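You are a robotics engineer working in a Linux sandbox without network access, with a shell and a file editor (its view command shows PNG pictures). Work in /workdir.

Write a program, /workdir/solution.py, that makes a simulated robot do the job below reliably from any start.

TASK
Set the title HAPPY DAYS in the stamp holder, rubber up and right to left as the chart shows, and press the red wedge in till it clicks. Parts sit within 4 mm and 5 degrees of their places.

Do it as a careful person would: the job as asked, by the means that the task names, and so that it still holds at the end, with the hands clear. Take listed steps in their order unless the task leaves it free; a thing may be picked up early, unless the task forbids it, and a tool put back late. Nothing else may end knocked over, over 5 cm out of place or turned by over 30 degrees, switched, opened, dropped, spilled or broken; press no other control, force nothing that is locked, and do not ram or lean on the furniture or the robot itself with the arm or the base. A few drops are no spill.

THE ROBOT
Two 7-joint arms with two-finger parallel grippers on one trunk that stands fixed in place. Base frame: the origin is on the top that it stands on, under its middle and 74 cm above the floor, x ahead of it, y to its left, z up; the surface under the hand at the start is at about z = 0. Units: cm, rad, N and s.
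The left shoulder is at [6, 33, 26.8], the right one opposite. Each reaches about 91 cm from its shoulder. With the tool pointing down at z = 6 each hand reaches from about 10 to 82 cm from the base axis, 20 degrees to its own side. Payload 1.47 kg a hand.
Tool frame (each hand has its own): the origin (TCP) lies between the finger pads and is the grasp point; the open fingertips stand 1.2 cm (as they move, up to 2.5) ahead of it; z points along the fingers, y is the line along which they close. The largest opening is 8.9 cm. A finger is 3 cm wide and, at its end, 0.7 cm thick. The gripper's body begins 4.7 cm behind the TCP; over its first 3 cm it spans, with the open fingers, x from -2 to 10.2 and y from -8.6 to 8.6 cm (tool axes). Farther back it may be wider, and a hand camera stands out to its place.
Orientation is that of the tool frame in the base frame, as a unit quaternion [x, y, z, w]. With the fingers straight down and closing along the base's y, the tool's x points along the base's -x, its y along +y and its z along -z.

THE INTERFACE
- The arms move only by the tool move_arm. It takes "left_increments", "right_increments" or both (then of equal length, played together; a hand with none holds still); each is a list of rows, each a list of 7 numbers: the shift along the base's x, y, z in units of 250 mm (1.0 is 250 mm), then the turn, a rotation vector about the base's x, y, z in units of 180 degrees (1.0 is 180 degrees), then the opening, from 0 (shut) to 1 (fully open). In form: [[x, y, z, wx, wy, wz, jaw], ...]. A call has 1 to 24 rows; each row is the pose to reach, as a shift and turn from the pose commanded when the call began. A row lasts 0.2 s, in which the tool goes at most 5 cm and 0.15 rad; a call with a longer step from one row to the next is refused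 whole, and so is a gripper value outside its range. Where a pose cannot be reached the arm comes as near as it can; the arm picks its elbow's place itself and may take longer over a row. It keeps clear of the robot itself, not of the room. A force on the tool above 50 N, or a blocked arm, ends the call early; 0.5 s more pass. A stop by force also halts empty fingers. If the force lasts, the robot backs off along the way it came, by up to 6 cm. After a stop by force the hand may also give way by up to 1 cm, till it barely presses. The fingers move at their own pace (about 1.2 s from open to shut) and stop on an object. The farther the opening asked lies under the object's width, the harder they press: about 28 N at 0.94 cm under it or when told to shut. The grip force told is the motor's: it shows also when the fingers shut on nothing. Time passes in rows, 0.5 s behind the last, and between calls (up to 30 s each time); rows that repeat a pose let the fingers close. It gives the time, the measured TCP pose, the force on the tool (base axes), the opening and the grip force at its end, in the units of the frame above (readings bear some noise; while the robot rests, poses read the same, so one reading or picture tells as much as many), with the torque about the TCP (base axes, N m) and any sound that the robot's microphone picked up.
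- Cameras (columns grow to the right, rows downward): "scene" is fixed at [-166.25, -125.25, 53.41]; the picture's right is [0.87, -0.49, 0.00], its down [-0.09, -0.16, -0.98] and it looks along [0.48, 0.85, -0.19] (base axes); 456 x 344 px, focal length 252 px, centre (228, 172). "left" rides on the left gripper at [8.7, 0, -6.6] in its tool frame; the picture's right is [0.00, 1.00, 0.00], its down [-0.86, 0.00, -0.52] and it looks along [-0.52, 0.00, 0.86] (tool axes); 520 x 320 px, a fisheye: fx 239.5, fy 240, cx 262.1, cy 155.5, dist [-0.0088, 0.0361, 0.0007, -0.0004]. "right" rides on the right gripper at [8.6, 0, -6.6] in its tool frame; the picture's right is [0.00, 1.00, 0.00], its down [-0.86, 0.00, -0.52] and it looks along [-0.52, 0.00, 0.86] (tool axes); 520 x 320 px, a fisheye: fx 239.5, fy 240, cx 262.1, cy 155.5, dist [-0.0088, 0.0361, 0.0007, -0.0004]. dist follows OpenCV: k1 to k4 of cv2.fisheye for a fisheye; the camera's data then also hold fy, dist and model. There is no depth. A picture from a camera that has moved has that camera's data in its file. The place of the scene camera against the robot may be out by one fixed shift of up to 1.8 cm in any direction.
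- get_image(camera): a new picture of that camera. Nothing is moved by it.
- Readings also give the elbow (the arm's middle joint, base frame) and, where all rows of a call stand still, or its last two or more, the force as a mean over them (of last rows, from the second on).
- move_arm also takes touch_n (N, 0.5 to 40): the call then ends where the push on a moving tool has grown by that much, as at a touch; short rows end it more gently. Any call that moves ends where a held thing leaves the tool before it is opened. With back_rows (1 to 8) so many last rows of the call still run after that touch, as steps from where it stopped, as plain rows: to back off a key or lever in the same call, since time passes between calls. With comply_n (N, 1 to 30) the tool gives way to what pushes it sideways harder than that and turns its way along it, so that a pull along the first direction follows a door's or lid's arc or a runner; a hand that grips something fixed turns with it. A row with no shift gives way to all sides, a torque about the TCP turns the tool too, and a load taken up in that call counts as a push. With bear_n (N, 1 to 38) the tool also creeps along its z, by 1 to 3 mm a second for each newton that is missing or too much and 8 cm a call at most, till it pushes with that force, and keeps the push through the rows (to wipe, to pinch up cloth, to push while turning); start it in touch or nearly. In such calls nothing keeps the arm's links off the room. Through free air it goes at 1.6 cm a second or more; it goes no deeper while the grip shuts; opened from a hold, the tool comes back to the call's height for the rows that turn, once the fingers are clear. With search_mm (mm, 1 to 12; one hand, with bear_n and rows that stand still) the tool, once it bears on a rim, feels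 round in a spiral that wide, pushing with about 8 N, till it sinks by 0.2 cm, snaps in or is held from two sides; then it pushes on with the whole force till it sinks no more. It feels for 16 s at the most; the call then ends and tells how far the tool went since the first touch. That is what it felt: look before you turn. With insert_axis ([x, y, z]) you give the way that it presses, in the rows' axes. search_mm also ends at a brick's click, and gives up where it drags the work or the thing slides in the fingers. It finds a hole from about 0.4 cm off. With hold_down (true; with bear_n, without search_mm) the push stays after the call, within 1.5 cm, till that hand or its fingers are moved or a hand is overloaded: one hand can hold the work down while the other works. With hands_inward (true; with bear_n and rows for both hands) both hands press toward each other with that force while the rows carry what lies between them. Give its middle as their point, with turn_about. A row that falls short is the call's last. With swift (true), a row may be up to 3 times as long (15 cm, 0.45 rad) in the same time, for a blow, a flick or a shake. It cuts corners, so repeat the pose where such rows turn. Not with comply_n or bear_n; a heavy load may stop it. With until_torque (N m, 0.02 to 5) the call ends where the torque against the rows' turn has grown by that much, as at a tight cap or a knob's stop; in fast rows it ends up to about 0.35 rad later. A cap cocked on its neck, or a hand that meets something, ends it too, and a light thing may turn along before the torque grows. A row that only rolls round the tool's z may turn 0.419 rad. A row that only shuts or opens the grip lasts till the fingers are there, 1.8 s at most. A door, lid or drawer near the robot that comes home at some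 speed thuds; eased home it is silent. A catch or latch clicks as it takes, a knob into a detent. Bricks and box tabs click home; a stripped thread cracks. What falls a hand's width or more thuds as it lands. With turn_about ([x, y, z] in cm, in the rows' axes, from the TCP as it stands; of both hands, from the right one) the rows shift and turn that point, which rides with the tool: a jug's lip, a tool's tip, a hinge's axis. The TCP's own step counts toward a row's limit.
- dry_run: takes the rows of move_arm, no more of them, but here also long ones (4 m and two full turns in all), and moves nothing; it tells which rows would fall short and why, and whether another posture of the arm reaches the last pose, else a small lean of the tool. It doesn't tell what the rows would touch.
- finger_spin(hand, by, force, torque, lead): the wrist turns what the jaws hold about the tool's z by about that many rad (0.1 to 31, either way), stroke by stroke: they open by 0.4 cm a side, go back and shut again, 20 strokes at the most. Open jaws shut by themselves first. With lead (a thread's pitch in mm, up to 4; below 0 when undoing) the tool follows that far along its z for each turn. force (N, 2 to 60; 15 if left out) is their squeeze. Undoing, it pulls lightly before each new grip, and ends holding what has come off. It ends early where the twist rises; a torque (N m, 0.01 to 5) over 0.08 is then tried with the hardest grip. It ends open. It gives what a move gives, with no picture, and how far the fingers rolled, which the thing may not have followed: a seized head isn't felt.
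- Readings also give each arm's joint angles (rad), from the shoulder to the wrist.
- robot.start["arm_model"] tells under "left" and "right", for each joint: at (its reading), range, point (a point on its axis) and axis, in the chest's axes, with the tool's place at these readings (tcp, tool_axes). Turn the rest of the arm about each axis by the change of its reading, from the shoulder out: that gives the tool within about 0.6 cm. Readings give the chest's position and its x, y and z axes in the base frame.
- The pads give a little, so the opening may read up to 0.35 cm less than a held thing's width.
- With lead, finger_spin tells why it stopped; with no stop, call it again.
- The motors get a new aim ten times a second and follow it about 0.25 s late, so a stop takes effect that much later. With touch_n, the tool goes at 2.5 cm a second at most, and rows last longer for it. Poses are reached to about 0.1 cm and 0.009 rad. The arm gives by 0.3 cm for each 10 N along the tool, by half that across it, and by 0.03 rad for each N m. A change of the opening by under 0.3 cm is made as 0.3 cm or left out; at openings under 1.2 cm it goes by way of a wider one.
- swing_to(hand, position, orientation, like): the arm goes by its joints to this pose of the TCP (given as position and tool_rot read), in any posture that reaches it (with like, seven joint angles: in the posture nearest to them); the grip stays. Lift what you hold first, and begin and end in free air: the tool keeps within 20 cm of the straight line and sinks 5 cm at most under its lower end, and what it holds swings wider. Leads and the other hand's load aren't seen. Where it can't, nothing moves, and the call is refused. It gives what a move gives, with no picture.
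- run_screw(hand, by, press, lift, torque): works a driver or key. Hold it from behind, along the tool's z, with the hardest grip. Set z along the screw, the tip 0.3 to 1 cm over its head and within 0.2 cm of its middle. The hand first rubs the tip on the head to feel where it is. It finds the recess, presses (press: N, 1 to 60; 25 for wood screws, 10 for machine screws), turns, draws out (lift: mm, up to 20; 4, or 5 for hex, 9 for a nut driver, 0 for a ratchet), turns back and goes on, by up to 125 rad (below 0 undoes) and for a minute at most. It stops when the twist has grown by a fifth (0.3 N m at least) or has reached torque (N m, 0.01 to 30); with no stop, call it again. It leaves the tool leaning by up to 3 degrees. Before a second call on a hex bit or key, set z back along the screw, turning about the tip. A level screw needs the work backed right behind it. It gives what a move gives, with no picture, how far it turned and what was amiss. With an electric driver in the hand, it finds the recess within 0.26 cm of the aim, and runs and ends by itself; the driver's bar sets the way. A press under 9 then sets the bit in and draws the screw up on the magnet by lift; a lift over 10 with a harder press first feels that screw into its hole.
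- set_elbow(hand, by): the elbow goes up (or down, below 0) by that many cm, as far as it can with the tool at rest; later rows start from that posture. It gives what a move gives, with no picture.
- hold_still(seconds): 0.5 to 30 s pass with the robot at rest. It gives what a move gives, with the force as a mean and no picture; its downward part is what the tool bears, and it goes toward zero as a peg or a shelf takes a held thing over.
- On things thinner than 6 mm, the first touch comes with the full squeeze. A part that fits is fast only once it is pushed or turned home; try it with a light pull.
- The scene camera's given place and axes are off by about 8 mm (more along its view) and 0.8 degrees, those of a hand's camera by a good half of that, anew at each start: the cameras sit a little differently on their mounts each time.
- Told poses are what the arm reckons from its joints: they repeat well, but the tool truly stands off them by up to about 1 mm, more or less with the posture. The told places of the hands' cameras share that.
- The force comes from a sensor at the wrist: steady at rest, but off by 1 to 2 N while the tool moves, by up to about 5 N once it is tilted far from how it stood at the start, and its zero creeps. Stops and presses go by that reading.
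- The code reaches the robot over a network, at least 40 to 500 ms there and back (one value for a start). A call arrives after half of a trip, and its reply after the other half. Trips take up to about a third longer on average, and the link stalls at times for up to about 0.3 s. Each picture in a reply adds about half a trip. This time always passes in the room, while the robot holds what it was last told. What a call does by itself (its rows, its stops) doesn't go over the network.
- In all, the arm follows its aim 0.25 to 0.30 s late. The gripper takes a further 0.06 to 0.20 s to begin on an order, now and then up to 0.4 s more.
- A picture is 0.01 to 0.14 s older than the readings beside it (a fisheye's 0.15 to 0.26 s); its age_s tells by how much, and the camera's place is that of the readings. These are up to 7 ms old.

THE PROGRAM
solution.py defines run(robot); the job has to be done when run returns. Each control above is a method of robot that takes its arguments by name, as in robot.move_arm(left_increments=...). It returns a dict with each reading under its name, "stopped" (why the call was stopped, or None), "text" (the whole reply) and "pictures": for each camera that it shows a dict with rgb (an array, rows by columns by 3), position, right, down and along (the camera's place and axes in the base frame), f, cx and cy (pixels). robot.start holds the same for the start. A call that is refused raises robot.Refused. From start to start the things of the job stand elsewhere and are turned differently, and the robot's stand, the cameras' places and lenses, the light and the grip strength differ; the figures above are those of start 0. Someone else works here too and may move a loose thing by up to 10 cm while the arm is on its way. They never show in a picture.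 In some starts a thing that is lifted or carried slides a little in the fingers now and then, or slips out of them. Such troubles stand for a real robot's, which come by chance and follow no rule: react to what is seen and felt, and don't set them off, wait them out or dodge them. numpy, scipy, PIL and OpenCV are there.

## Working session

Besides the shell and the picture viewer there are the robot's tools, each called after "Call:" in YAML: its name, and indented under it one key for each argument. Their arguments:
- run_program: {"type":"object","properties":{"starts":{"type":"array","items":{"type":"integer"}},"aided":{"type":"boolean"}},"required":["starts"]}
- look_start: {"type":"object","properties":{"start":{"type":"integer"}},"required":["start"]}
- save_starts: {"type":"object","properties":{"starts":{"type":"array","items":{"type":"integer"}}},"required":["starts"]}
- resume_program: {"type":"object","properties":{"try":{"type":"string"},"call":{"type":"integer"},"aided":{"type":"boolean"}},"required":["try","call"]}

Start 0 reads:
time_s: 0.0
left_position: [45.89, 5.9, 23.43]
left_tool_rot: [-0.001, 1.0, 0.0, -0.001]
left_contact_force: [0.0, 0.0, 0.0]
left_torque: [0.0, 0.0, 0.0]
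left_width: 8.88
left_grasp_force: 0.1
left_joint angles: [0.325, 0.042, 0.278, 1.976, -0.012, 1.127, -2.534]
left_elbow: [11.49, 29.59, 55.91]
right_position: [36.69, -28.24, 34.07]
right_tool_rot: [0.0, 1.0, 0.0, 0.0]
right_contact_force: [0.0, 0.0, 0.0]
right_torque: [0.0, 0.0, 0.0]
right_width: 8.88
right_grasp_force: 0.1
right_joint angles: [1.246, -0.846, -0.684, 2.201, -0.494, 1.648, -2.431]
right_elbow: [3.01, -52.31, 49.3]
chest position: [0.01, -0.01, 26.78]
chest axes: [[1.0, 0.0004, 0.0], [-0.0004, 1.0, 0.0], [0.0, 0.0, 1.0]]
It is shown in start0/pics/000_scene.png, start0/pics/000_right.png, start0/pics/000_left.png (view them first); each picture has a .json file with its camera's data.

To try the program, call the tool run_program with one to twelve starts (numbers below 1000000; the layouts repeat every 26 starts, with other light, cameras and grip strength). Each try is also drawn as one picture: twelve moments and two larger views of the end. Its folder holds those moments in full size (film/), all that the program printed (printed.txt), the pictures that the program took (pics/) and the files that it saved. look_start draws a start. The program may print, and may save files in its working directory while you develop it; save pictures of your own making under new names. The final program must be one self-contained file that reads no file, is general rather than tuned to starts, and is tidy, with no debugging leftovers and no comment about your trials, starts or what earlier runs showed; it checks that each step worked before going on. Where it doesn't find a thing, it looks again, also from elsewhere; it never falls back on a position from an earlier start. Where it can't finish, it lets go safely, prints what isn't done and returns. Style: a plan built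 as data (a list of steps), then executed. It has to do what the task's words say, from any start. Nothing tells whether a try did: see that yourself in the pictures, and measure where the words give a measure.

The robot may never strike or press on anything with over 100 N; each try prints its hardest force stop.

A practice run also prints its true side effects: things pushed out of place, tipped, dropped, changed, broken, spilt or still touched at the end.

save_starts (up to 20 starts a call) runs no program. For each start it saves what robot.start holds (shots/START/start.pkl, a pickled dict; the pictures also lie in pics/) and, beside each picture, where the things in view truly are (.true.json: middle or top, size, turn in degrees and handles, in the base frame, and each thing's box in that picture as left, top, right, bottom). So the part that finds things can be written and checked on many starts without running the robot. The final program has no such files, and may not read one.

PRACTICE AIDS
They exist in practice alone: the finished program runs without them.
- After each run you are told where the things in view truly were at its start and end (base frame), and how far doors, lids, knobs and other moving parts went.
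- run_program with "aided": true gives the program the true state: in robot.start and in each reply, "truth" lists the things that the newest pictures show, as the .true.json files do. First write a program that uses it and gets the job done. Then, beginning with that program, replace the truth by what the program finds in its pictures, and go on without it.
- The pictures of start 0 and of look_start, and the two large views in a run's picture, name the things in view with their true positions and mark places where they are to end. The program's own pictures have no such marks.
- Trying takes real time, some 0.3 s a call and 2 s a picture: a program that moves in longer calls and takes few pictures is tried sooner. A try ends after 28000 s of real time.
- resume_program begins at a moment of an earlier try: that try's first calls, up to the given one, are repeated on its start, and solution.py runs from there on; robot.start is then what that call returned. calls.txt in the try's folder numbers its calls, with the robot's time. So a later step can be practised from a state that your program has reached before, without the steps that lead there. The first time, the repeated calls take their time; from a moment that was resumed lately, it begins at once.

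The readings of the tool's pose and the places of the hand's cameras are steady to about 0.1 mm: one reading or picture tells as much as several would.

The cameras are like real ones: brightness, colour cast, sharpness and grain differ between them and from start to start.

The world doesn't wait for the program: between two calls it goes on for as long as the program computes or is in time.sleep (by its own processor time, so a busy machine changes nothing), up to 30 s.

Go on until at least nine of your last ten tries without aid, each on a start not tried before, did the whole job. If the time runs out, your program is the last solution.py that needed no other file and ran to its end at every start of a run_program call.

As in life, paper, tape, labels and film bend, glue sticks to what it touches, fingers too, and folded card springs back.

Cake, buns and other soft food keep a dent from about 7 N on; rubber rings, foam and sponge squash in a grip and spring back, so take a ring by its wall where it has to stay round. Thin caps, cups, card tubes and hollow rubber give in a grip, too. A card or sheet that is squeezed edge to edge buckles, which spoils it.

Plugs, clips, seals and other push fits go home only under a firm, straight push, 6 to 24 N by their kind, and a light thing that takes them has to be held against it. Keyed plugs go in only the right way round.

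```bash
cd /workdir; ls -laR . | head -50; cat start0/pics/*.json; nproc; free -g; python3 -V
```

```text
.:
total 16
drwxr-xr-x  4 agent agent 4096 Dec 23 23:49 .
drwxr-xr-x 22 root  root  4096 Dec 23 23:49 ..
drwxr-xr-x  2 agent agent 4096 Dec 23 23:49 pics
drwxr-xr-x  3 agent agent 4096 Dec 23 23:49 start0

./pics:
total 8
drwxr-xr-x 2 agent agent 4096 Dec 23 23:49 .
drwxr-xr-x 4 agent agent 4096 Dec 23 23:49 ..

./start0:
total 12
drwxr-xr-x 3 agent agent 4096 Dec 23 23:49 .
drwxr-xr-x 4 agent agent 4096 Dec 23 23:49 ..
drwxr-xr-x 2 agent agent 4096 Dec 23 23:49 pics

./start0/pics:
total 752
drwxr-xr-x 2 agent agent   4096 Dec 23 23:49 .
drwxr-xr-x 3 agent agent   4096 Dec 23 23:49 ..
-rw-r--r-- 1 agent agent    266 Jan  1  1970 000_left.json
-rw-r--r-- 1 agent agent 261525 Jan  1  1970 000_left.png
-rw-r--r-- 1 agent agent    270 Jan  1  1970 000_right.json
-rw-r--r-- 1 agent agent 254463 Jan  1  1970 000_right.png
-rw-r--r-- 1 agent agent    197 Jan  1  1970 000_scene.json
-rw-r--r-- 1 agent agent 226285 Jan  1  1970 000_scene.png
{"position": [37.26, 5.93, 30.04], "right": [-0.0008, 1.0, 0.0008], "down": [0.8561, 0.0003, 0.5168], "along": [0.5168, 0.001, -0.8561], "f": 239.5, "cx": 262.1, "cy": 155.5, "fy": 240.0, "dist": [-0.0088, 0.0361, 0.0007, -0.0004], "model": "fisheye", "age_s": 0.19}{"position": [28.08, -28.22, 40.81], "right": [0.0009, 1.0, 0.0004], "down": [0.8559, -0.001, 0.5171], "along": [0.5171, -0.0002, -0.8559], "f": 239.5, "cx": 262.1, "cy": 155.5, "fy": 240.0, "dist": [-0.0088, 0.0361, 0.0007, -0.0004], "model": "fisheye", "age_s": 0.217}{"position": [-166.25, -125.25, 53.41], "right": [0.8698, -0.4934, 0.0], "down": [-0.093, -0.164, -0.9821], "along": [0.4845, 0.8542, -0.1886], "f": 251.5, "cx": 228.0, "cy": 172.0, "age_s": 0.112}2
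               total        used        free      shared  buff/cache   available
Mem:               3           0           3           0           0           3
Swap:              0           0           0
Python 3.13.15
```

View /workdir/start0/pics/000_scene.png

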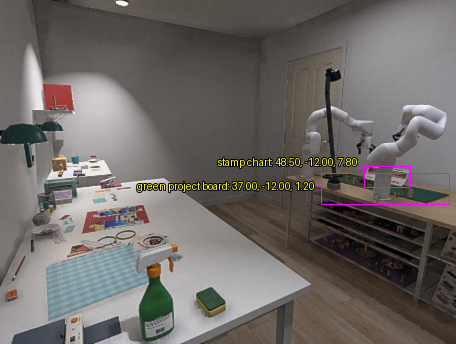

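View /workdir/start0/pics/000_right.png

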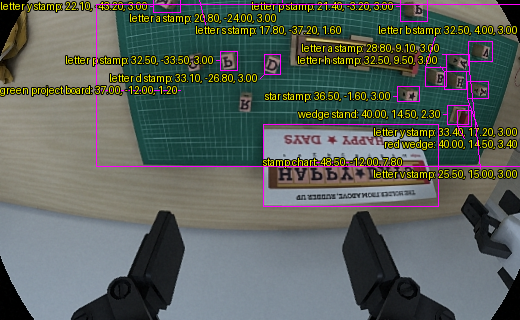

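View /workdir/start0/pics/000_left.png

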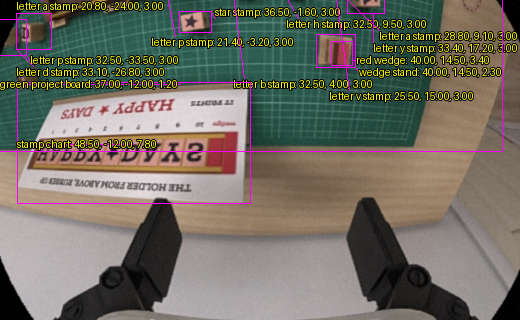

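Call:
save_starts:
  starts: [0,1,2,3,4,5,6,7,8,9,10,11,12,13,14,15,16,17,18,19]

```text
shots/0: start.pkl, pics/000_scene.true.json, pics/000_right.true.json, pics/000_left.true.json
shots/1: start.pkl, pics/000_scene.true.json, pics/000_right.true.json, pics/000_left.true.json
shots/2: start.pkl, pics/000_scene.true.json, pics/000_right.true.json, pics/000_left.true.json
shots/3: start.pkl, pics/000_scene.true.json, pics/000_right.true.json, pics/000_left.true.json
shots/4: start.pkl, pics/000_scene.true.json, pics/000_right.true.json, pics/000_left.true.json
shots/5: start.pkl, pics/000_scene.true.json, pics/000_right.true.json, pics/000_left.true.json
shots/6: start.pkl, pics/000_scene.true.json, pics/000_right.true.json, pics/000_left.true.json
shots/7: start.pkl, pics/000_scene.true.json, pics/000_right.true.json, pics/000_left.true.json
shots/8: start.pkl, pics/000_scene.true.json, pics/000_right.true.json, pics/000_left.true.json
shots/9: start.pkl, pics/000_scene.true.json, pics/000_right.true.json, pics/000_left.true.json
shots/10: start.pkl, pics/000_scene.true.json, pics/000_right.true.json, pics/000_left.true.json
shots/11: start.pkl, pics/000_scene.true.json, pics/000_right.true.json, pics/000_left.true.json
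shots/12: start.pkl, pics/000_scene.true.json, pics/000_right.true.json, pics/000_left.true.json
shots/13: start.pkl, pics/000_scene.true.json, pics/000_right.true.json, pics/000_left.true.json
shots/14: start.pkl, pics/000_scene.true.json, pics/000_right.true.json, pics/000_left.true.json
shots/15: start.pkl, pics/000_scene.true.json, pics/000_right.true.json, pics/000_left.true.json
shots/16: start.pkl, pics/000_scene.true.json, pics/000_right.true.json, pics/000_left.true.json
shots/17: start.pkl, pics/000_scene.true.json, pics/000_right.true.json, pics/000_left.true.json
shots/18: start.pkl, pics/000_scene.true.json, pics/000_right.true.json, pics/000_left.true.json
shots/19: start.pkl, pics/000_scene.true.json, pics/000_right.true.json, pics/000_left.true.json
```

Call:
look_start:
  start: 1

```text
time_s: 0.0
left_position: [37.31, 27.42, 30.04]
left_tool_rot: [0.001, 1.0, 0.0, 0.0]
left_contact_force: [0.0, 0.0, 0.0]
left_torque: [0.0, 0.0, 0.0]
left_width: 8.88
left_grasp_force: 0.0
left_joint angles: [1.251, -0.845, -0.738, 2.304, -0.529, 1.538, -2.416]
left_elbow: [3.3, 52.49, 49.18]
right_position: [46.29, -0.69, 33.5]
right_tool_rot: [0.001, 1.0, 0.0, -0.001]
right_contact_force: [0.0, 0.0, 0.0]
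right_torque: [0.0, 0.0, 0.0]
right_width: 8.88
right_grasp_force: 0.2
right_joint angles: [0.454, 0.136, 0.243, 1.574, -0.031, 1.435, -2.44]
right_elbow: [13.61, -27.89, 55.1]
chest position: [0.0, 0.02, 26.79]
chest axes: [[1.0, 0.0, 0.0], [0.0, 1.0, 0.0], [0.0, 0.0, 1.0]]
head pan, tilt: [0.024, 1.096]
pictures: runs/002_start1/pics/000_scene.png, runs/002_start1/pics/000_right.png, runs/002_start1/pics/000_left.png
```

```bash
cd /workdir; ls shots/0 shots/0/pics; cat shots/0/pics/000_right.true.json; echo; cat shots/0/pics/000_scene.true.json; python3 -c "
import pickle
d=pickle.load(open('shots/0/start.pkl','rb'))
for k,v in d.items():
    if k=='pictures':
        for c,p in v.items(): print(c,{a:(b if a!='rgb' else b.shape) for a,b in p.items()})
    else: print(k,v)
"
```

```text
shots/0:
pics
start.pkl

shots/0/pics:
000_left.json
000_left.png
000_left.true.json
000_right.json
000_right.png
000_right.true.json
000_scene.json
000_scene.png
000_scene.true.json
{"time_s": 0.0, "things": [{"name": "letter h stamp", "centre": [32.5, 9.5, 3.0], "size": [1.8, 2.4, 3.3], "yaw": -86.0, "tilt": 0, "foot_top_z": [1.4, 4.7], "box": [444, 71, 466, 89]}, {"name": "letter a stamp", "centre": [20.8, -24.0, 3.0], "size": [1.8, 2.4, 3.3], "yaw": 82.0, "tilt": 0, "foot_top_z": [1.4, 4.7], "box": [283, -24, 301, -3]}, {"name": "letter p stamp", "centre": [21.4, -3.2, 3.0], "size": [1.8, 2.4, 3.3], "yaw": -83.0, "tilt": 0, "foot_top_z": [1.4, 4.7], "box": [400, -3, 427, 21]}, {"name": "letter p stamp", "centre": [32.5, -33.5, 3.0], "size": [1.8, 2.4, 3.3], "yaw": -83.0, "tilt": 0, "foot_top_z": [1.4, 4.7], "box": [220, 51, 237, 70]}, {"name": "letter y stamp", "centre": [22.1, -43.2, 3.0], "size": [1.8, 2.4, 3.3], "yaw": 146.0, "tilt": 0, "foot_top_z": [1.4, 4.7], "box": [153, -11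, 180, 12]}, {"name": "star stamp", "centre": [36.5, -1.6, 3.0], "size": [1.8, 2.4, 3.3], "yaw": 5.0, "tilt": 0, "foot_top_z": [1.4, 4.7], "box": [397, 86, 419, 101]}, {"name": "letter d stamp", "centre": [33.1, -26.8, 3.0], "size": [1.8, 2.4, 3.3], "yaw": -110.0, "tilt": 0, "foot_top_z": [1.4, 4.7], "box": [264, 54, 280, 74]}, {"name": "letter a stamp", "centre": [28.8, 9.1, 3.0], "size": [1.8, 2.4, 3.3], "yaw": 171.0, "tilt": 0, "foot_top_z": [1.4, 4.7], "box": [446, 54, 469, 71]}, {"name": "letter y stamp", "centre": [33.4, 17.2, 3.0], "size": [1.8, 2.4, 3.3], "yaw": -172.0, "tilt": 0, "foot_top_z": [1.4, 4.7], "box": [467, 81, 488, 98]}, {"name": "letter s stamp", "centre": [17.8, -37.2, 1.6], "size": [1.8, 2.4, 3.3], "yaw": -110.0, "tilt": 0, "foot_top_z": [0.0, 3.3], "box": [195, -40, 216, -17]}, {"name": "red wedge", "centre": [40.0, 14.5, 3.4], "size": [1.2, 2.3, 3.1], "yaw": -90.0, "tilt": 0, "foot_top_z": [1.8, 4.9], "box": [457, 110, 471, 126]}, {"name": "wedge stand", "centre": [40.0, 14.5, 2.3], "size": [4.0, 3.6, 1.8], "yaw": -90.0, "tilt": 0, "foot_top_z": [1.4, 3.2], "box": [447, 105, 468, 124]}, {"name": "letter b stamp", "centre": [32.5, 4.0, 3.0], "size": [1.8, 2.4, 3.3], "yaw": -86.0, "tilt": 0, "foot_top_z": [1.4, 4.7], "box": [425, 67, 446, 86]}, {"name": "stamp chart", "centre": [48.5, -12.0, 7.8], "size": [32.0, 8.4, 12.7], "yaw": -90.0, "tilt": 0, "foot_top_z": [1.4, 14.1], "box": [263, 124, 438, 206]}, {"name": "green project board", "centre": [37.0, -12.0, 1.2], "size": [84.0, 33.0, 2.3], "yaw": -90.0, "tilt": 0, "foot_top_z": [0.0, 2.3], "box": [96, 4, 531, 166]}, {"name": "letter v stamp", "centre": [25.5, 15.0, 3.0], "size": [1.8, 2.4, 3.3], "yaw": -90.0, "tilt": 0, "foot_top_z": [1.4, 4.7], "box": [468, 41, 492, 61]}]}
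{"time_s": 0.0, "things": [{"name": "letter h stamp", "centre": [32.5, 9.5, 3.0], "size": [1.8, 2.4, 3.3], "yaw": -86.0, "tilt": 0, "foot_top_z": [1.4, 4.7]}, {"name": "letter a stamp", "centre": [20.8, -24.0, 3.0], "size": [1.8, 2.4, 3.3], "yaw": 82.0, "tilt": 0, "foot_top_z": [1.4, 4.7]}, {"name": "letter p stamp", "centre": [21.4, -3.2, 3.0], "size": [1.8, 2.4, 3.3], "yaw": -83.0, "tilt": 0, "foot_top_z": [1.4, 4.7]}, {"name": "letter p stamp", "centre": [32.5, -33.5, 3.0], "size": [1.8, 2.4, 3.3], "yaw": -83.0, "tilt": 0, "foot_top_z": [1.4, 4.7]}, {"name": "letter y stamp", "centre": [22.1, -43.2, 3.0], "size": [1.8, 2.4, 3.3], "yaw": 146.0, "tilt": 0, "foot_top_z": [1.4, 4.7]}, {"name": "star stamp", "centre": [36.5, -1.6, 3.0], "size": [1.8, 2.4, 3.3], "yaw": 5.0, "tilt": 0, "foot_top_z": [1.4, 4.7]}, {"name": "letter d stamp", "centre": [33.1, -26.8, 3.0], "size": [1.8, 2.4, 3.3], "yaw": -110.0, "tilt": 0, "foot_top_z": [1.4, 4.7]}, {"name": "letter a stamp", "centre": [28.8, 9.1, 3.0], "size": [1.8, 2.4, 3.3], "yaw": 171.0, "tilt": 0, "foot_top_z": [1.4, 4.7]}, {"name": "letter y stamp", "centre": [33.4, 17.2, 3.0], "size": [1.8, 2.4, 3.3], "yaw": -172.0, "tilt": 0, "foot_top_z": [1.4, 4.7]}, {"name": "letter s stamp", "centre": [17.8, -37.2, 1.6], "size": [1.8, 2.4, 3.3], "yaw": -110.0, "tilt": 0, "foot_top_z": [0.0, 3.3]}, {"name": "red wedge", "centre": [40.0, 14.5, 3.4], "size": [1.2, 2.3, 3.1], "yaw": -90.0, "tilt": 0, "foot_top_z": [1.8, 4.9]}, {"name": "wedge stand", "centre": [40.0, 14.5, 2.3], "size": [4.0, 3.6, 1.8], "yaw": -90.0, "tilt": 0, "foot_top_z": [1.4, 3.2]}, {"name": "letter b stamp", "centre": [32.5, 4.0, 3.0], "size": [1.8, 2.4, 3.3], "yaw": -86.0, "tilt": 0, "foot_top_z": [1.4, 4.7]}, {"name": "stamp chart", "centre": [48.5, -12.0, 7.8], "size":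 [32.0, 8.4, 12.7], "yaw": -90.0, "tilt": 0, "foot_top_z": [1.4, 14.1], "box": [364, 166, 410, 187]}, {"name": "green project board", "centre": [37.0, -12.0, 1.2], "size": [84.0, 33.0, 2.3], "yaw": -90.0, "tilt": 0, "foot_top_z": [0.0, 2.3], "box": [321, 173, 449, 204]}, {"name": "letter v stamp", "centre": [25.5, 15.0, 3.0], "size": [1.8, 2.4, 3.3], "yaw": -90.0, "tilt": 0, "foot_top_z": [1.4, 4.7]}]}stopped None
text time_s: 0.0
left_position: [45.89, 5.9, 23.43]
left_tool_rot: [-0.001, 1.0, 0.0, -0.001]
left_contact_force: [0.0, 0.0, 0.0]
left_torque: [0.0, 0.0, 0.0]
left_width: 8.88
left_grasp_force: 0.1
left_joint angles: [0.325, 0.042, 0.278, 1.976, -0.012, 1.127, -2.534]
left_elbow: [11.49, 29.59, 55.91]
right_position: [36.69, -28.24, 34.07]
right_tool_rot: [0.0, 1.0, 0.0, 0.0]
right_contact_force: [0.0, 0.0, 0.0]
right_torque: [0.0, 0.0, 0.0]
right_width: 8.88
right_grasp_force: 0.1
right_joint angles: [1.246, -0.846, -0.684, 2.201, -0.494, 1.648, -2.431]
right_elbow: [3.01, -52.31, 49.3]
chest position: [0.01, -0.01, 26.78]
chest axes: [[1.0, 0.0004, 0.0], [-0.0004, 1.0, 0.0], [0.0, 0.0, 1.0]]
time_s 0.0
left_position [45.89, 5.9, 23.43]
left_tool_rot [-0.001, 1.0, 0.0, -0.001]
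left_contact_force [0.0, 0.0, 0.0]
left_torque [0.0, 0.0, 0.0]
left_width 8.88
left_grasp_force 0.1
left_joint angles [0.325, 0.042, 0.278, 1.976, -0.012, 1.127, -2.534]
left_elbow [11.49, 29.59, 55.91]
right_position [36.69, -28.24, 34.07]
right_tool_rot [0.0, 1.0, 0.0, 0.0]
right_contact_force [0.0, 0.0, 0.0]
right_torque [0.0, 0.0, 0.0]
right_width 8.88
right_grasp_force 0.1
right_joint angles [1.246, -0.846, -0.684, 2.201, -0.494, 1.648, -2.431]
right_elbow [3.01, -52.31, 49.3]
chest position [0.01, -0.01, 26.78]
chest axes [[1.0, 0.0004, 0.0], [-0.0004, 1.0, 0.0], [0.0, 0.0, 1.0]]
scene {'position': array([-166.25, -125.25,   53.41]), 'right': array([ 0.8698, -0.4934,  0.    ]), 'down': array([-0.093 , -0.164 , -0.9821]), 'along': array([ 0.4845,  0.8542, -0.1886]), 'f': 251.5, 'cx': 228.0, 'cy': 172.0, 'age_s': 0.112, 'rgb': (344, 456, 3)}
right {'position': array([ 28.08, -28.22,  40.81]), 'right': array([9.e-04, 1.e+00, 4.e-04]), 'down': array([ 0.8559, -0.001 ,  0.5171]), 'along': array([ 5.171e-01, -2.000e-04, -8.559e-01]), 'f': 239.5, 'cx': 262.1, 'cy': 155.5, 'fy': 240.0, 'dist': array([-0.0088,  0.0361,  0.0007, -0.0004]), 'model': 'fisheye', 'age_s': 0.217, 'rgb': (320, 520, 3)}
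left {'position': array([37.26,  5.93, 30.04]), 'right': array([-8.e-04,  1.e+00,  8.e-04]), 'down': array([8.561e-01, 3.000e-04, 5.168e-01]), 'along': array([ 0.5168,  0.001 , -0.8561]), 'f': 239.5, 'cx': 262.1, 'cy': 155.5, 'fy': 240.0, 'dist': array([-0.0088,  0.0361,  0.0007, -0.0004]), 'model': 'fisheye', 'age_s': 0.19, 'rgb': (320, 520, 3)}
arm_model {'left': {'at': [0.32481, 0.04154, 0.27663, 1.97589, -0.01257, 1.12696, -2.53439], 'range': [[-3.05433, 3.05433], [-2.02458, 2.05949], [-3.05433, 3.05433], [-0.05236, 3.15905], [-3.05433, 3.05433], [-1.65806, 3.10669], [-3.05433, 3.05433]], 'point': [[6.0, 33.0, 0.0], [6.0, 33.0, 0.0], [7.15, 32.61, 29.28], [11.48, 29.64, 29.07], [39.67, 10.2, 21.32], [39.67, 10.2, 21.32], [45.91, 5.87, 11.61]], 'axis': [[0.0, 0.0, -1.0], [0.3191, 0.9477, 0.0], [-0.0394, 0.0132, -0.9991], [0.5656, 0.8246, -0.0113], [-0.7416, 0.5146, 0.4304], [0.5701, 0.8216, 0.0], [0.001, -0.0006, 1.0]], 'slides': [False, False, False, False, False, False, False], 'tcp': [45.89, 5.88, -3.37], 'tool_axes': [[-1.0, -0.0006, 0.001], [-0.0006, 1.0, 0.0006], [-0.001, 0.0006, -1.0]]}, 'right': {'at': [1.24564, -0.84614, -0.68382, 2.20156, -0.49375, 1.64829, -2.43194], 'range': [[-3.05433, 3.05433], [-2.02458, 2.05949], [-3.05433, 3.05433], [-0.05236, 3.15905], [-3.05433, 3.05433], [-1.65806, 3.10669], [-3.05433, 3.05433]], 'point': [[6.0, -33.0, 0.0], [6.0, -33.0, 0.0], [-1.01, -53.79, 19.43], [3.0, -52.29, 22.47], [30.92, -33.21, 31.94], [30.92, -33.21, 31.94], [36.69, -28.26, 22.24]], 'axis': [[0.0, 0.0, 1.0], [-0.9476, 0.3194, 0.0], [-0.2391, -0.7095, 0.6629], [-0.6008, 0.6445, 0.473], [0.7571, 0.6487, 0.0778], [-0.6507, 0.7594, 0.0005], [-0.0001, 0.0006, -1.0]], 'slides': [False, False, False, False, False, False, False], 'tcp': [36.69, -28.25, 7.26], 'tool_axes':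 [[-1.0, 0.0011, 0.0001], [0.0011, 1.0, 0.0006], [-0.0001, 0.0006, -1.0]]}}
```

View /workdir/runs/002_start1/pics/000_right.png

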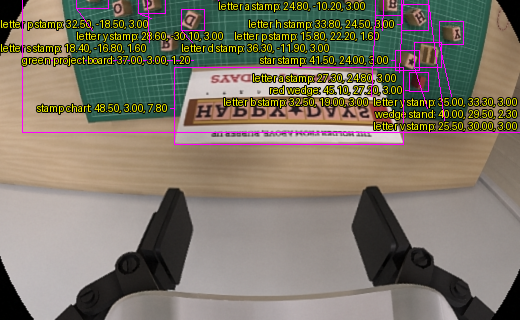

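View /workdir/runs/002_start1/pics/000_left.png

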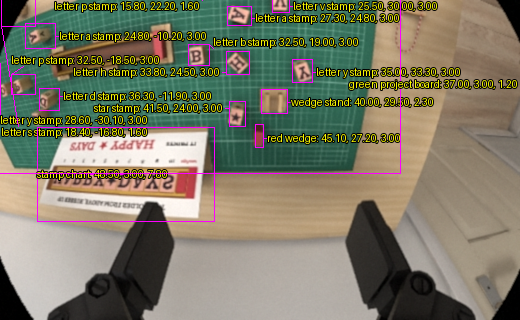

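Call:
save_starts:
  starts: [20,21,22,23,24,25]

```text
shots/20: start.pkl, pics/000_scene.true.json, pics/000_right.true.json, pics/000_left.true.json
shots/21: start.pkl, pics/000_scene.true.json, pics/000_right.true.json, pics/000_left.true.json
shots/22: start.pkl, pics/000_scene.true.json, pics/000_right.true.json, pics/000_left.true.json
shots/23: start.pkl, pics/000_scene.true.json, pics/000_right.true.json, pics/000_left.true.json
shots/24: start.pkl, pics/000_scene.true.json, pics/000_right.true.json, pics/000_left.true.json
shots/25: start.pkl, pics/000_scene.true.json, pics/000_right.true.json, pics/000_left.true.json
```

```bash
cd /workdir; cat > tab.py <<'E'
import json,glob,sys
def things(s):
    T={}
    for c in ('scene','left','right'):
        for t in json.load(open(f'shots/{s}/pics/000_{c}.true.json'))['things']:
            T[(t['name'],tuple(t['centre']))]=t
    return list(T.values())
if __name__=='__main__':
  for s in range(26):
    T=things(s)
    print(s, '; '.join(f"{t['name'].replace('letter ','').replace(' stamp','').replace('green project ','')} {t['centre'][0]},{t['centre'][1]},{t['centre'][2]} {t['yaw']:.0f}"+(f" T{t['tilt']}" if t['tilt'] else '') for t in T))
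E
python3 tab.py; python3 -c "
from tab import *
S={}
for s in range(26):
  for t in things(s): S.setdefault(t['name'],set()).add(tuple(t['size'])); 
  for t in things(s):
    if set(t)-{'name','centre','size','yaw','tilt','foot_top_z','box'}: print(t)
print(S)"
```

```text
0 h 32.5,9.5,3.0 -86; a 20.8,-24.0,3.0 82; p 21.4,-3.2,3.0 -83; p 32.5,-33.5,3.0 -83; y 22.1,-43.2,3.0 146; star 36.5,-1.6,3.0 5; d 33.1,-26.8,3.0 -110; a 28.8,9.1,3.0 171; y 33.4,17.2,3.0 -172; s 17.8,-37.2,1.6 -110; red wedge 40.0,14.5,3.4 -90; wedge stand 40.0,14.5,2.3 -90; b 32.5,4.0,3.0 -86; stamp chart 48.5,-12.0,7.8 -90; board 37.0,-12.0,1.2 -90; v 25.5,15.0,3.0 -90
1 h 33.8,24.5,3.0 134; a 24.8,-10.2,3.0 8; p 15.8,22.2,1.6 116; p 32.5,-18.5,3.0 -83; y 28.6,-30.1,3.0 141; star 41.5,24.0,3.0 77; d 36.3,-11.9,3.0 58; a 27.3,24.8,3.0 -18; y 35.0,33.3,3.0 -69; s 18.4,-16.8,1.6 161; red wedge 45.1,27.2,3.0 -94; wedge stand 40.0,29.5,2.3 -90; b 32.5,19.0,3.0 -86; stamp chart 48.5,3.0,7.8 -90; v 25.5,30.0,3.0 -90; board 37.0,3.0,1.2 -90
2 h 32.5,14.5,3.0 -86; a 22.0,-11.4,3.0 37; p 24.3,5.7,3.0 -112; p 32.5,-28.5,3.0 -83; y 18.7,-33.7,1.6 -59; star 46.5,11.6,3.0 7; d 32.5,-23.0,3.0 -96; a 20.6,12.2,3.0 89; y 34.0,19.3,3.0 24; s 22.6,-28.9,3.0 120; red wedge 45.1,24.0,3.0 155; stamp chart 48.5,-7.0,7.8 -90; r 39.5,-26.0,3.0 -96; board 37.0,-7.0,1.2 -90; stamp holder 30.5,-7.0,2.7 -90; b 32.5,9.0,3.0 -86Traceback (most recent call last):
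  File "/workdir/tab.py", line 11, in <module>
    print(s, '; '.join(f"{t['name'].replace('letter ','').replace(' stamp','').replace('green project ','')} {t['centre'][0]},{t['centre'][1]},{t['centre'][2]} {t['yaw']:.0f}"+(f" T{t['tilt']}" if t['tilt'] else '') for t in T))
             ~~~~~~~~~^^^^^^^^^^^^^^^^^^^^^^^^^^^^^^^^^^^^^^^^^^^^^^^^^^^^^^^^^^^^^^^^^^^^^^^^^^^^^^^^^^^^^^^^^^^^^^^^^^^^^^^^^^^^^^^^^^^^^^^^^^^^^^^^^^^^^^^^^^^^^^^^^^^^^^^^^^^^^^^^^^^^^^^^^^^^^^^^^^^^^^^^^^^^^^^^^^^^^^^^^^^^^
  File "/workdir/tab.py", line 11, in <genexpr>
    print(s, '; '.join(f"{t['name'].replace('letter ','').replace(' stamp','').replace('green project ','')} {t['centre'][0]},{t['centre'][1]},{t['centre'][2]} {t['yaw']:.0f}"+(f" T{t['tilt']}" if t['tilt'] else '') for t in T))
                                                                                                                                                                 ~^^^^^^^
KeyError: 'yaw'
Traceback (most recent call last):
  File "<string>", line 5, in <module>
    for t in things(s): S.setdefault(t['name'],set()).add(tuple(t['size']));
                                                                ~^^^^^^^^
KeyError: 'size'
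```

```bash
cd /workdir; sed -i "s/{t\['yaw'\]:.0f}/{t.get('yaw')}/; s/if t\['tilt'\] else/if t.get('tilt') else/" tab.py; python3 tab.py; python3 -c "
from tab import *
S={}
for s in range(26):
  for t in things(s): S.setdefault(t['name'],set()).add(tuple(t.get('size',()))); 
  for t in things(s):
    if set(t)-{'name','centre','size','yaw','tilt','foot_top_z','box'} or 'size' not in t: print(s,t)
print(S)"
```

```text
0 h 32.5,9.5,3.0 -86.0; a 20.8,-24.0,3.0 82.0; p 21.4,-3.2,3.0 -83.0; p 32.5,-33.5,3.0 -83.0; y 22.1,-43.2,3.0 146.0; star 36.5,-1.6,3.0 5.0; d 33.1,-26.8,3.0 -110.0; a 28.8,9.1,3.0 171.0; y 33.4,17.2,3.0 -172.0; s 17.8,-37.2,1.6 -110.0; red wedge 40.0,14.5,3.4 -90.0; wedge stand 40.0,14.5,2.3 -90.0; b 32.5,4.0,3.0 -86.0; stamp chart 48.5,-12.0,7.8 -90.0; board 37.0,-12.0,1.2 -90.0; v 25.5,15.0,3.0 -90.0
1 h 33.8,24.5,3.0 134.0; a 24.8,-10.2,3.0 8.0; p 15.8,22.2,1.6 116.0; p 32.5,-18.5,3.0 -83.0; y 28.6,-30.1,3.0 141.0; star 41.5,24.0,3.0 77.0; d 36.3,-11.9,3.0 58.0; a 27.3,24.8,3.0 -18.0; y 35.0,33.3,3.0 -69.0; s 18.4,-16.8,1.6 161.0; red wedge 45.1,27.2,3.0 -94.0; wedge stand 40.0,29.5,2.3 -90.0; b 32.5,19.0,3.0 -86.0; stamp chart 48.5,3.0,7.8 -90.0; v 25.5,30.0,3.0 -90.0; board 37.0,3.0,1.2 -90.0
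2 h 32.5,14.5,3.0 -86.0; a 22.0,-11.4,3.0 37.0; p 24.3,5.7,3.0 -112.0; p 32.5,-28.5,3.0 -83.0; y 18.7,-33.7,1.6 -59.0; star 46.5,11.6,3.0 7.0; d 32.5,-23.0,3.0 -96.0; a 20.6,12.2,3.0 89.0; y 34.0,19.3,3.0 24.0; s 22.6,-28.9,3.0 120.0; red wedge 45.1,24.0,3.0 155.0; stamp chart 48.5,-7.0,7.8 -90.0; r 39.5,-26.0,3.0 -96.0; board 37.0,-7.0,1.2 -90.0; stamp holder 30.5,-7.0,2.7 -90.0; b 32.5,9.0,3.0 -86.0
3 h 32.5,24.5,3.0 -86.0; a 20.7,-8.1,3.0 -128.0; p 17.9,15.8,1.6 23.0; p 32.5,-18.5,3.0 -83.0; y 23.8,-29.3,3.0 -15.0; star 39.5,22.0,3.0 -86.0; d 32.5,-13.0,3.0 -96.0; a 18.7,21.1,1.6 131.0; y 32.5,30.0,3.0 -83.0; s 17.4,-17.2,1.6 -79.0; red wedge 34.1,37.1,3.0 -170.0; stamp chart 48.5,3.0,7.8 -90.0; board 37.0,3.0,1.2 -90.0; r 39.5,-16.0,3.0 -96.0; red twine 26.2,51.2,0.5 None; stamp holder 30.5,3.0,2.7 -90.0
4 h 32.5,24.5,3.0 -86.0; a 23.5,-12.6,3.0 22.0; p 22.8,14.0,3.0 -62.0; p 32.5,-18.5,3.0 -83.0; y 17.2,-29.1,0.9 115.0 T90; star 44.9,22.0,3.0 42.0; d 35.1,-13.5,3.0 -69.0; a 28.2,25.4,3.0 30.0; y 35.2,32.5,3.0 48.0; s 19.0,-20.4,1.6 -28.0; red wedge 46.1,28.0,3.0 -152.0; stamp chart 48.5,3.0,7.8 -90.0; r 39.5,-16.0,3.0 -96.0; wedge stand 40.0,29.5,2.3 -90.0; board 37.0,3.0,1.2 -90.0; stamp holder 30.5,3.0,2.7 -90.0
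5 h 32.5,24.5,3.0 -86.0; a 28.4,-15.8,3.0 58.0; p 25.7,12.0,3.0 73.0; p 32.5,-18.5,3.0 -83.0; y 16.8,-24.5,1.6 147.0; star 42.5,24.3,3.0 -32.0; d 32.3,-11.2,3.0 164.0; a 16.5,28.6,0.9 -2.0 T90; y 32.5,30.0,3.0 -83.0; s 22.6,-19.8,3.0 -176.0; red wedge 34.2,38.2,3.0 47.0; stamp chart 48.5,3.0,7.8 -90.0; r 39.5,-16.0,3.0 -96.0; stamp holder 30.5,3.0,2.7 -90.0; board 37.0,3.0,1.2 -90.0; o 32.5,-24.0,3.0 -83.0
6 h 34.3,14.1,3.0 41.0; a 16.3,-23.5,1.6 11.0; p 24.1,8.1,3.0 45.0; p 32.5,-28.5,3.0 -83.0; y 16.0,-29.5,0.9 168.0 T90; star 45.8,11.5,3.0 -94.0; d 33.0,-24.2,3.0 -85.0; a 25.5,14.5,3.0 -90.0; y 35.6,19.2,3.0 31.0; s 25.0,-27.0,3.0 80.0; red wedge 45.1,25.2,3.0 -165.0; wedge stand 40.0,19.5,2.3 -90.0; stamp chart 48.5,-7.0,7.8 -90.0; b 32.5,9.0,3.0 -86.0; stamp holder 30.5,-7.0,2.7 -90.0; r 39.5,-26.0,3.0 -96.0
7 h 34.1,13.0,3.0 -6.0; a 24.0,-22.0,3.0 29.0; p 15.8,10.7,0.9 59.0 T90; p 32.5,-28.5,3.0 -83.0; y 23.7,-35.7,3.0 164.0; star 39.9,10.2,3.0 15.0; d 36.9,-21.0,3.0 31.0; a 20.8,16.3,3.0 -45.0; y 33.7,24.4,3.0 -43.0; s 17.9,-31.9,1.2 100.0 T90; red wedge 43.7,25.8,3.0 -50.0; stamp chart 48.5,-7.0,7.8 -90.0; b 32.5,9.0,3.0 -86.0; stamp holder 30.5,-7.0,2.7 -90.0; wedge stand 40.0,19.5,2.3 -90.0; r 39.5,-26.0,3.0 -96.0
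8 h 32.5,9.5,3.0 -86.0; a 18.3,-22.7,1.6 -178.0; p 28.3,2.0,3.0 42.0; p 32.5,-33.5,3.0 -83.0; y 25.4,-41.3,3.0 -137.0; star 35.1,-3.4,3.0 -154.0; d 32.5,-28.0,3.0 -96.0; a 28.7,9.4,3.0 -5.0; y 33.5,18.8,3.0 81.0; s 21.7,-29.6,3.0 143.0; red wedge 38.7,11.6,3.0 78.0; r 39.5,-31.0,3.0 -96.0; stamp chart 48.5,-12.0,7.8 -90.0; o 32.5,-39.0,3.0 -83.0; stamp holder 30.5,-12.0,2.7 -90.0; board 37.0,-12.0,1.2 -90.0
9 h 32.5,24.5,3.0 -86.0; a 17.3,-18.7,1.2 109.0 T90; p 22.3,16.4,3.0 -126.0; p 32.5,-18.5,3.0 -83.0; y 19.3,-29.7,1.6 -178.0; star 36.7,15.7,3.0 -118.0; d 34.7,-12.6,3.0 179.0; a 28.6,23.3,3.0 -177.0; y 33.3,34.7,3.0 -146.0; s 23.2,-21.4,3.0 -166.0; red wedge 36.6,27.0,3.0 -36.0; wedge stand 40.0,29.5,2.3 -90.0; stamp chart 48.5,3.0,7.8 -90.0; v 25.5,30.0,3.0 -90.0; b 32.5,19.0,3.0 -86.0; r 39.5,-16.0,3.0 -96.0
10 h 27.5,19.5,3.0 -86.0; a 12.7,-13.8,1.6 -140.0; p 17.3,13.5,3.0 149.0; p 27.5,-23.5,3.0 -83.0; y 20.6,-35.0,3.0 110.0; star 38.7,17.6,3.0 -14.0; d 28.4,-19.6,3.0 71.0; a 23.3,19.1,3.0 12.0; y 27.6,27.7,3.0 158.0; s 11.5,-22.2,0.9 60.0 T90; red wedge 34.0,28.4,3.0 38.0; wedge stand 35.0,24.5,2.3 -90.0; b 27.5,14.0,3.0 -86.0; stamp chart 43.5,-2.0,7.8 -90.0; v 20.5,25.0,3.0 -90.0; r 34.5,-21.0,3.0 -96.0
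11 h 32.5,24.5,3.0 -86.0; a 22.2,-2.0,3.0 54.0; p 16.0,12.3,1.6 -140.0; p 32.5,-18.5,3.0 -83.0; y 17.0,-20.7,1.6 86.0; star 40.6,21.1,3.0 -124.0; d 32.5,-13.0,3.0 -96.0; a 17.7,24.5,1.6 47.0; y 32.5,30.0,3.0 -83.0; s 22.5,-18.3,3.0 -171.0; red wedge 36.5,26.5,3.0 49.0; stamp chart 48.5,3.0,7.8 -90.0; r 39.5,-16.0,3.0 -96.0; stamp holder 30.5,3.0,2.7 -90.0; board 37.0,3.0,1.2 -90.0; o 32.5,-24.0,3.0 -83.0
12 h 32.5,29.5,3.0 -86.0; a 22.6,-9.4,3.0 -31.0; p 18.2,23.7,1.6 -126.0; p 32.5,-13.5,3.0 -83.0; y 15.8,-19.6,1.6 36.0; star 40.0,22.1,3.0 -20.0; d 32.5,-8.0,3.0 -96.0; a 18.2,32.6,1.6 106.0; y 34.5,38.4,3.0 -149.0; s 26.1,-16.7,3.0 -81.0; red wedge 45.0,35.0,3.0 -21.0; stamp chart 48.5,8.0,7.8 -90.0; r 39.5,-11.0,3.0 -96.0; board 37.0,8.0,1.2 -90.0; stamp holder 30.5,8.0,2.7 -90.0; wedge stand 40.0,34.5,2.3 -90.0
13 h 32.5,19.5,3.0 -86.0; a 17.4,-18.3,1.6 -165.0; p 23.4,18.0,3.0 92.0; p 32.8,-21.6,3.0 -66.0; y 17.0,-25.8,0.9 -85.0 T90; star 38.6,11.9,3.0 30.0; d 32.5,-18.0,3.0 -96.0; a 18.6,20.6,1.6 -146.0; y 32.5,25.0,3.0 -83.0; s 23.4,-19.8,3.0 -49.0; red wedge 35.8,31.2,3.0 -35.0; wedge stand 40.0,24.5,2.3 -90.0; stamp chart 48.5,-2.0,7.8 -90.0; v 25.5,25.0,3.0 -90.0; b 32.5,14.0,3.0 -86.0; red twine 26.2,46.2,0.5 None
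14 h 34.6,13.9,3.0 -70.0; a 20.7,-25.8,3.0 134.0; p 25.4,6.1,3.0 -179.0; p 32.5,-28.5,3.0 -83.0; y 21.7,-36.2,3.0 -86.0; star 40.7,6.0,3.0 -123.0; d 36.2,-19.3,3.0 135.0; a 19.1,17.1,1.6 83.0; y 36.6,26.0,3.0 2.0; s 22.5,-30.3,3.0 -165.0; red wedge 40.1,23.4,3.0 91.0; r 39.5,-26.0,3.0 -96.0; stamp chart 48.5,-7.0,7.8 -90.0; o 32.5,-34.0,3.0 -83.0; wedge stand 40.0,19.5,2.3 -90.0; board 37.0,-7.0,1.2 -90.0
15 h 32.5,29.5,3.0 -86.0; a 17.1,2.3,1.2 -61.0 T90; p 22.2,13.7,3.0 -51.0; p 35.2,-11.4,3.0 65.0; y 17.4,-15.8,1.6 -86.0; star 41.9,24.8,3.0 14.0; d 36.4,0.1,3.0 66.0; a 17.7,26.8,1.6 130.0; y 32.5,35.0,3.0 -83.0; s 25.5,-13.5,3.0 -93.0; red wedge 40.0,34.5,3.4 -90.0; wedge stand 40.0,34.5,2.3 -90.0; stamp chart 48.5,8.0,7.8 -90.0; stamp holder 30.5,8.0,2.7 -90.0; v 25.5,35.0,3.0 -90.0; board 37.0,8.0,1.2 -90.0
16 h 32.5,14.5,3.0 -86.0; a 25.1,-18.7,3.0 126.0; p 21.1,7.8,3.0 -150.0; p 32.5,-28.5,3.0 -83.0; y 16.8,-29.0,0.9 170.0 T90; star 41.4,14.4,3.0 87.0; d 35.8,-15.4,3.0 -119.0; a 17.7,16.2,1.6 -164.0; y 34.5,24.8,3.0 142.0; s 24.8,-25.9,3.0 -116.0; red wedge 43.2,22.0,3.0 67.0; stamp chart 48.5,-7.0,7.8 -90.0; stamp holder 30.5,-7.0,2.7 -90.0; board 37.0,-7.0,1.2 -90.0; r 39.5,-26.0,3.0 -96.0; v 25.5,20.0,3.0 -90.0
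17 h 27.5,19.5,3.0 -86.0; a 12.6,-11.0,1.6 -137.0; p 18.8,4.6,3.0 168.0; p 27.5,-23.5,3.0 -83.0; y 20.3,-32.2,3.0 -118.0; star 33.2,9.3,3.0 -55.0; d 29.7,-16.2,3.0 60.0; a 13.0,16.7,1.6 105.0; y 28.7,25.2,3.0 90.0; s 15.8,-22.9,3.0 -5.0; red wedge 33.7,19.8,2.0 108.0 T90; stamp chart 43.5,-2.0,7.8 -90.0; wedge stand 35.0,24.5,2.3 -90.0; r 34.5,-21.0,3.0 -96.0; b 27.5,14.0,3.0 -86.0; v 20.5,25.0,3.0 -90.0
18 h 32.5,9.5,3.0 -86.0; a 25.8,-16.1,3.0 -86.0; p 19.0,6.3,1.6 109.0; p 32.5,-34.9,3.0 -26.0; y 21.5,-37.3,3.0 63.0; star 41.7,2.8,3.0 161.0; d 36.0,-22.9,3.0 -158.0; a 26.7,11.1,3.0 166.0; y 37.1,22.0,3.0 -101.0; s 26.2,-28.4,3.0 -157.0; red wedge 44.3,14.6,3.0 99.0; r 39.5,-31.0,3.0 -96.0; stamp chart 48.5,-12.0,7.8 -90.0; stamp holder 30.5,-12.0,2.7 -90.0; board 37.0,-12.0,1.2 -90.0; wedge stand 40.0,14.5,2.3 -90.0
19 h 32.5,19.5,3.0 -86.0; a 19.2,-14.2,1.6 174.0; p 18.9,6.2,1.6 -52.0; p 33.2,-22.9,3.0 -74.0; y 21.2,-27.2,3.0 -11.0; star 41.0,18.4,3.0 -48.0; d 35.9,-15.1,3.0 -134.0; a 16.9,22.8,1.6 1.0; y 32.5,25.0,3.0 -83.0; s 27.8,-21.8,3.0 -99.0; red wedge 40.0,24.5,3.4 -90.0; stamp chart 48.5,-2.0,7.8 -90.0; wedge stand 40.0,24.5,2.3 -90.0; v 25.5,25.0,3.0 -90.0; b 32.5,14.0,3.0 -86.0; stamp holder 30.5,-2.0,2.7 -90.0
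20 h 32.5,19.5,3.0 -86.0; a 25.4,-16.1,3.0 -51.0; p 15.8,15.1,1.6 -42.0; p 32.5,-23.5,3.0 -83.0; y 17.9,-26.2,1.6 -169.0; star 40.4,13.4,3.0 77.0; d 32.5,-18.0,3.0 -96.0; a 17.3,20.1,1.6 128.0; y 32.5,25.0,3.0 -83.0; s 27.2,-20.5,3.0 5.0; red wedge 35.5,29.1,3.0 -168.0; stamp chart 48.5,-2.0,7.8 -90.0; wedge stand 40.0,24.5,2.3 -90.0; b 32.5,14.0,3.0 -86.0; v 25.5,25.0,3.0 -90.0; r 39.5,-21.0,3.0 -96.0
21 h 32.5,14.5,3.0 -86.0; a 25.2,-15.1,3.0 153.0; p 16.6,10.7,1.2 113.0 T90; p 32.5,-28.5,3.0 -83.0; y 23.6,-33.2,3.0 -19.0; star 39.5,12.0,3.0 -86.0; d 32.5,-23.0,3.0 -96.0; a 16.7,14.3,0.9 -20.0 T90; y 32.5,20.0,3.0 -83.0; s 21.0,-27.6,3.0 39.0; red wedge 34.3,28.0,3.0 18.0; wedge stand 40.0,19.5,2.3 -90.0; stamp chart 48.5,-7.0,7.8 -90.0; b 32.5,9.0,3.0 -86.0; r 39.5,-26.0,3.0 -96.0; v 25.5,20.0,3.0 -90.0
22 h 27.5,24.5,3.0 -86.0; a 19.3,-5.1,3.0 -82.0; p 16.0,13.0,3.0 -71.0; p 29.3,-17.4,3.0 -29.0; y 20.5,-24.0,3.0 -93.0; star 31.4,20.0,3.0 -142.0; d 27.5,-13.0,3.0 -96.0; a 15.7,21.3,3.0 105.0; y 29.5,31.7,3.0 106.0; s 11.7,-20.2,1.2 -87.0 T90; red wedge 39.1,29.8,3.0 -3.0; stamp chart 43.5,3.0,7.8 -90.0; wedge stand 35.0,29.5,2.3 -90.0; board 32.0,3.0,1.2 -90.0; v 20.5,30.0,3.0 -90.0; r 34.5,-16.0,3.0 -96.0
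23 h 34.4,24.1,3.0 -82.0; p 25.3,20.3,3.0 -120.0; p 32.5,-18.5,3.0 -83.0; y 18.8,-24.8,1.6 -17.0; star 38.2,19.6,3.0 94.0; d 32.5,-13.0,3.0 -96.0; y 35.3,36.2,3.0 169.0; s 17.9,-17.8,1.6 63.0; red wedge 44.3,26.5,3.0 -161.0; stamp chart 48.5,3.0,7.8 -90.0; wedge stand 40.0,29.5,2.3 -90.0; r 39.5,-16.0,3.0 -96.0; board 37.0,3.0,1.2 -90.0; stamp holder 30.5,3.0,2.7 -90.0; b 32.5,19.0,3.0 -86.0; v 25.5,30.0,3.0 -90.0
24 h 32.5,29.5,3.0 -86.0; a 22.1,-5.4,3.0 143.0; p 22.6,23.2,3.0 17.0; p 32.5,-13.5,3.0 -83.0; y 28.6,-20.5,3.0 92.0; star 39.5,27.0,3.0 -86.0; d 35.3,-1.5,3.0 -2.0; a 18.2,27.2,1.6 68.0; y 35.2,36.9,3.0 127.0; s 21.1,-15.5,3.0 87.0; red wedge 40.5,40.2,3.0 32.0; stamp chart 48.5,8.0,7.8 -90.0; stamp holder 30.5,8.0,2.7 -90.0; board 37.0,8.0,1.2 -90.0; r 39.5,-11.0,3.0 -96.0; wedge stand 40.0,34.5,2.3 -90.0
25 h 32.5,24.5,3.0 -86.0; a 15.7,-13.6,1.6 129.0; p 28.6,19.0,3.0 161.0; p 32.5,-18.5,3.0 -83.0; y 23.3,-28.1,3.0 179.0; star 45.0,25.0,3.0 91.0; d 32.5,-13.0,3.0 -96.0; a 18.9,25.4,1.6 87.0; y 37.1,35.4,3.0 171.0; s 18.8,-17.9,1.6 21.0; red wedge 41.2,26.6,3.2 -15.0 T13; stamp chart 48.5,3.0,7.8 -90.0; r 39.5,-16.0,3.0 -96.0; stamp holder 30.5,3.0,2.7 -90.0; board 37.0,3.0,1.2 -90.0; o 32.5,-24.0,3.0 -83.0
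3 {'name': 'red twine', 'centre': [26.2, 51.2, 0.5], 'corners': [[21.1, 52.9, 0.1], [21.1, 49.5, 0.1], [30.2, 49.9, 0.1], [30.2, 52.5, 0.1]], 'top_z': 1.1, 'box': [482, -27, 531, 43]}
13 {'name': 'red twine', 'centre': [26.2, 46.2, 0.5], 'corners': [[21.1, 47.9, 0.1], [21.1, 44.5, 0.1], [30.2, 44.9, 0.1], [30.2, 47.5, 0.1]], 'top_z': 1.1, 'box': [473, -24, 519, 42]}
{'letter h stamp': {(1.8, 2.4, 3.3)}, 'letter a stamp': {(1.8, 2.4, 3.3)}, 'letter p stamp': {(1.8, 2.4, 3.3)}, 'letter y stamp': {(1.8, 2.4, 3.3)}, 'star stamp': {(1.8, 2.4, 3.3)}, 'letter d stamp': {(1.8, 2.4, 3.3)}, 'letter s stamp': {(1.8, 2.4, 3.3)}, 'red wedge': {(1.2, 2.3, 3.1)}, 'wedge stand': {(4.0, 3.6, 1.8)}, 'letter b stamp': {(1.8, 2.4, 3.3)}, 'stamp chart': {(32.0, 8.4, 12.7)}, 'green project board': {(84.0, 33.0, 2.3)}, 'letter v stamp': {(1.8, 2.4, 3.3)}, 'letter r stamp': {(1.8, 2.4, 3.3)}, 'stamp holder': {(21.9, 4.1, 2.6)}, 'red twine': {()}, 'letter o stamp': {(1.8, 2.4, 3.3)}}
```

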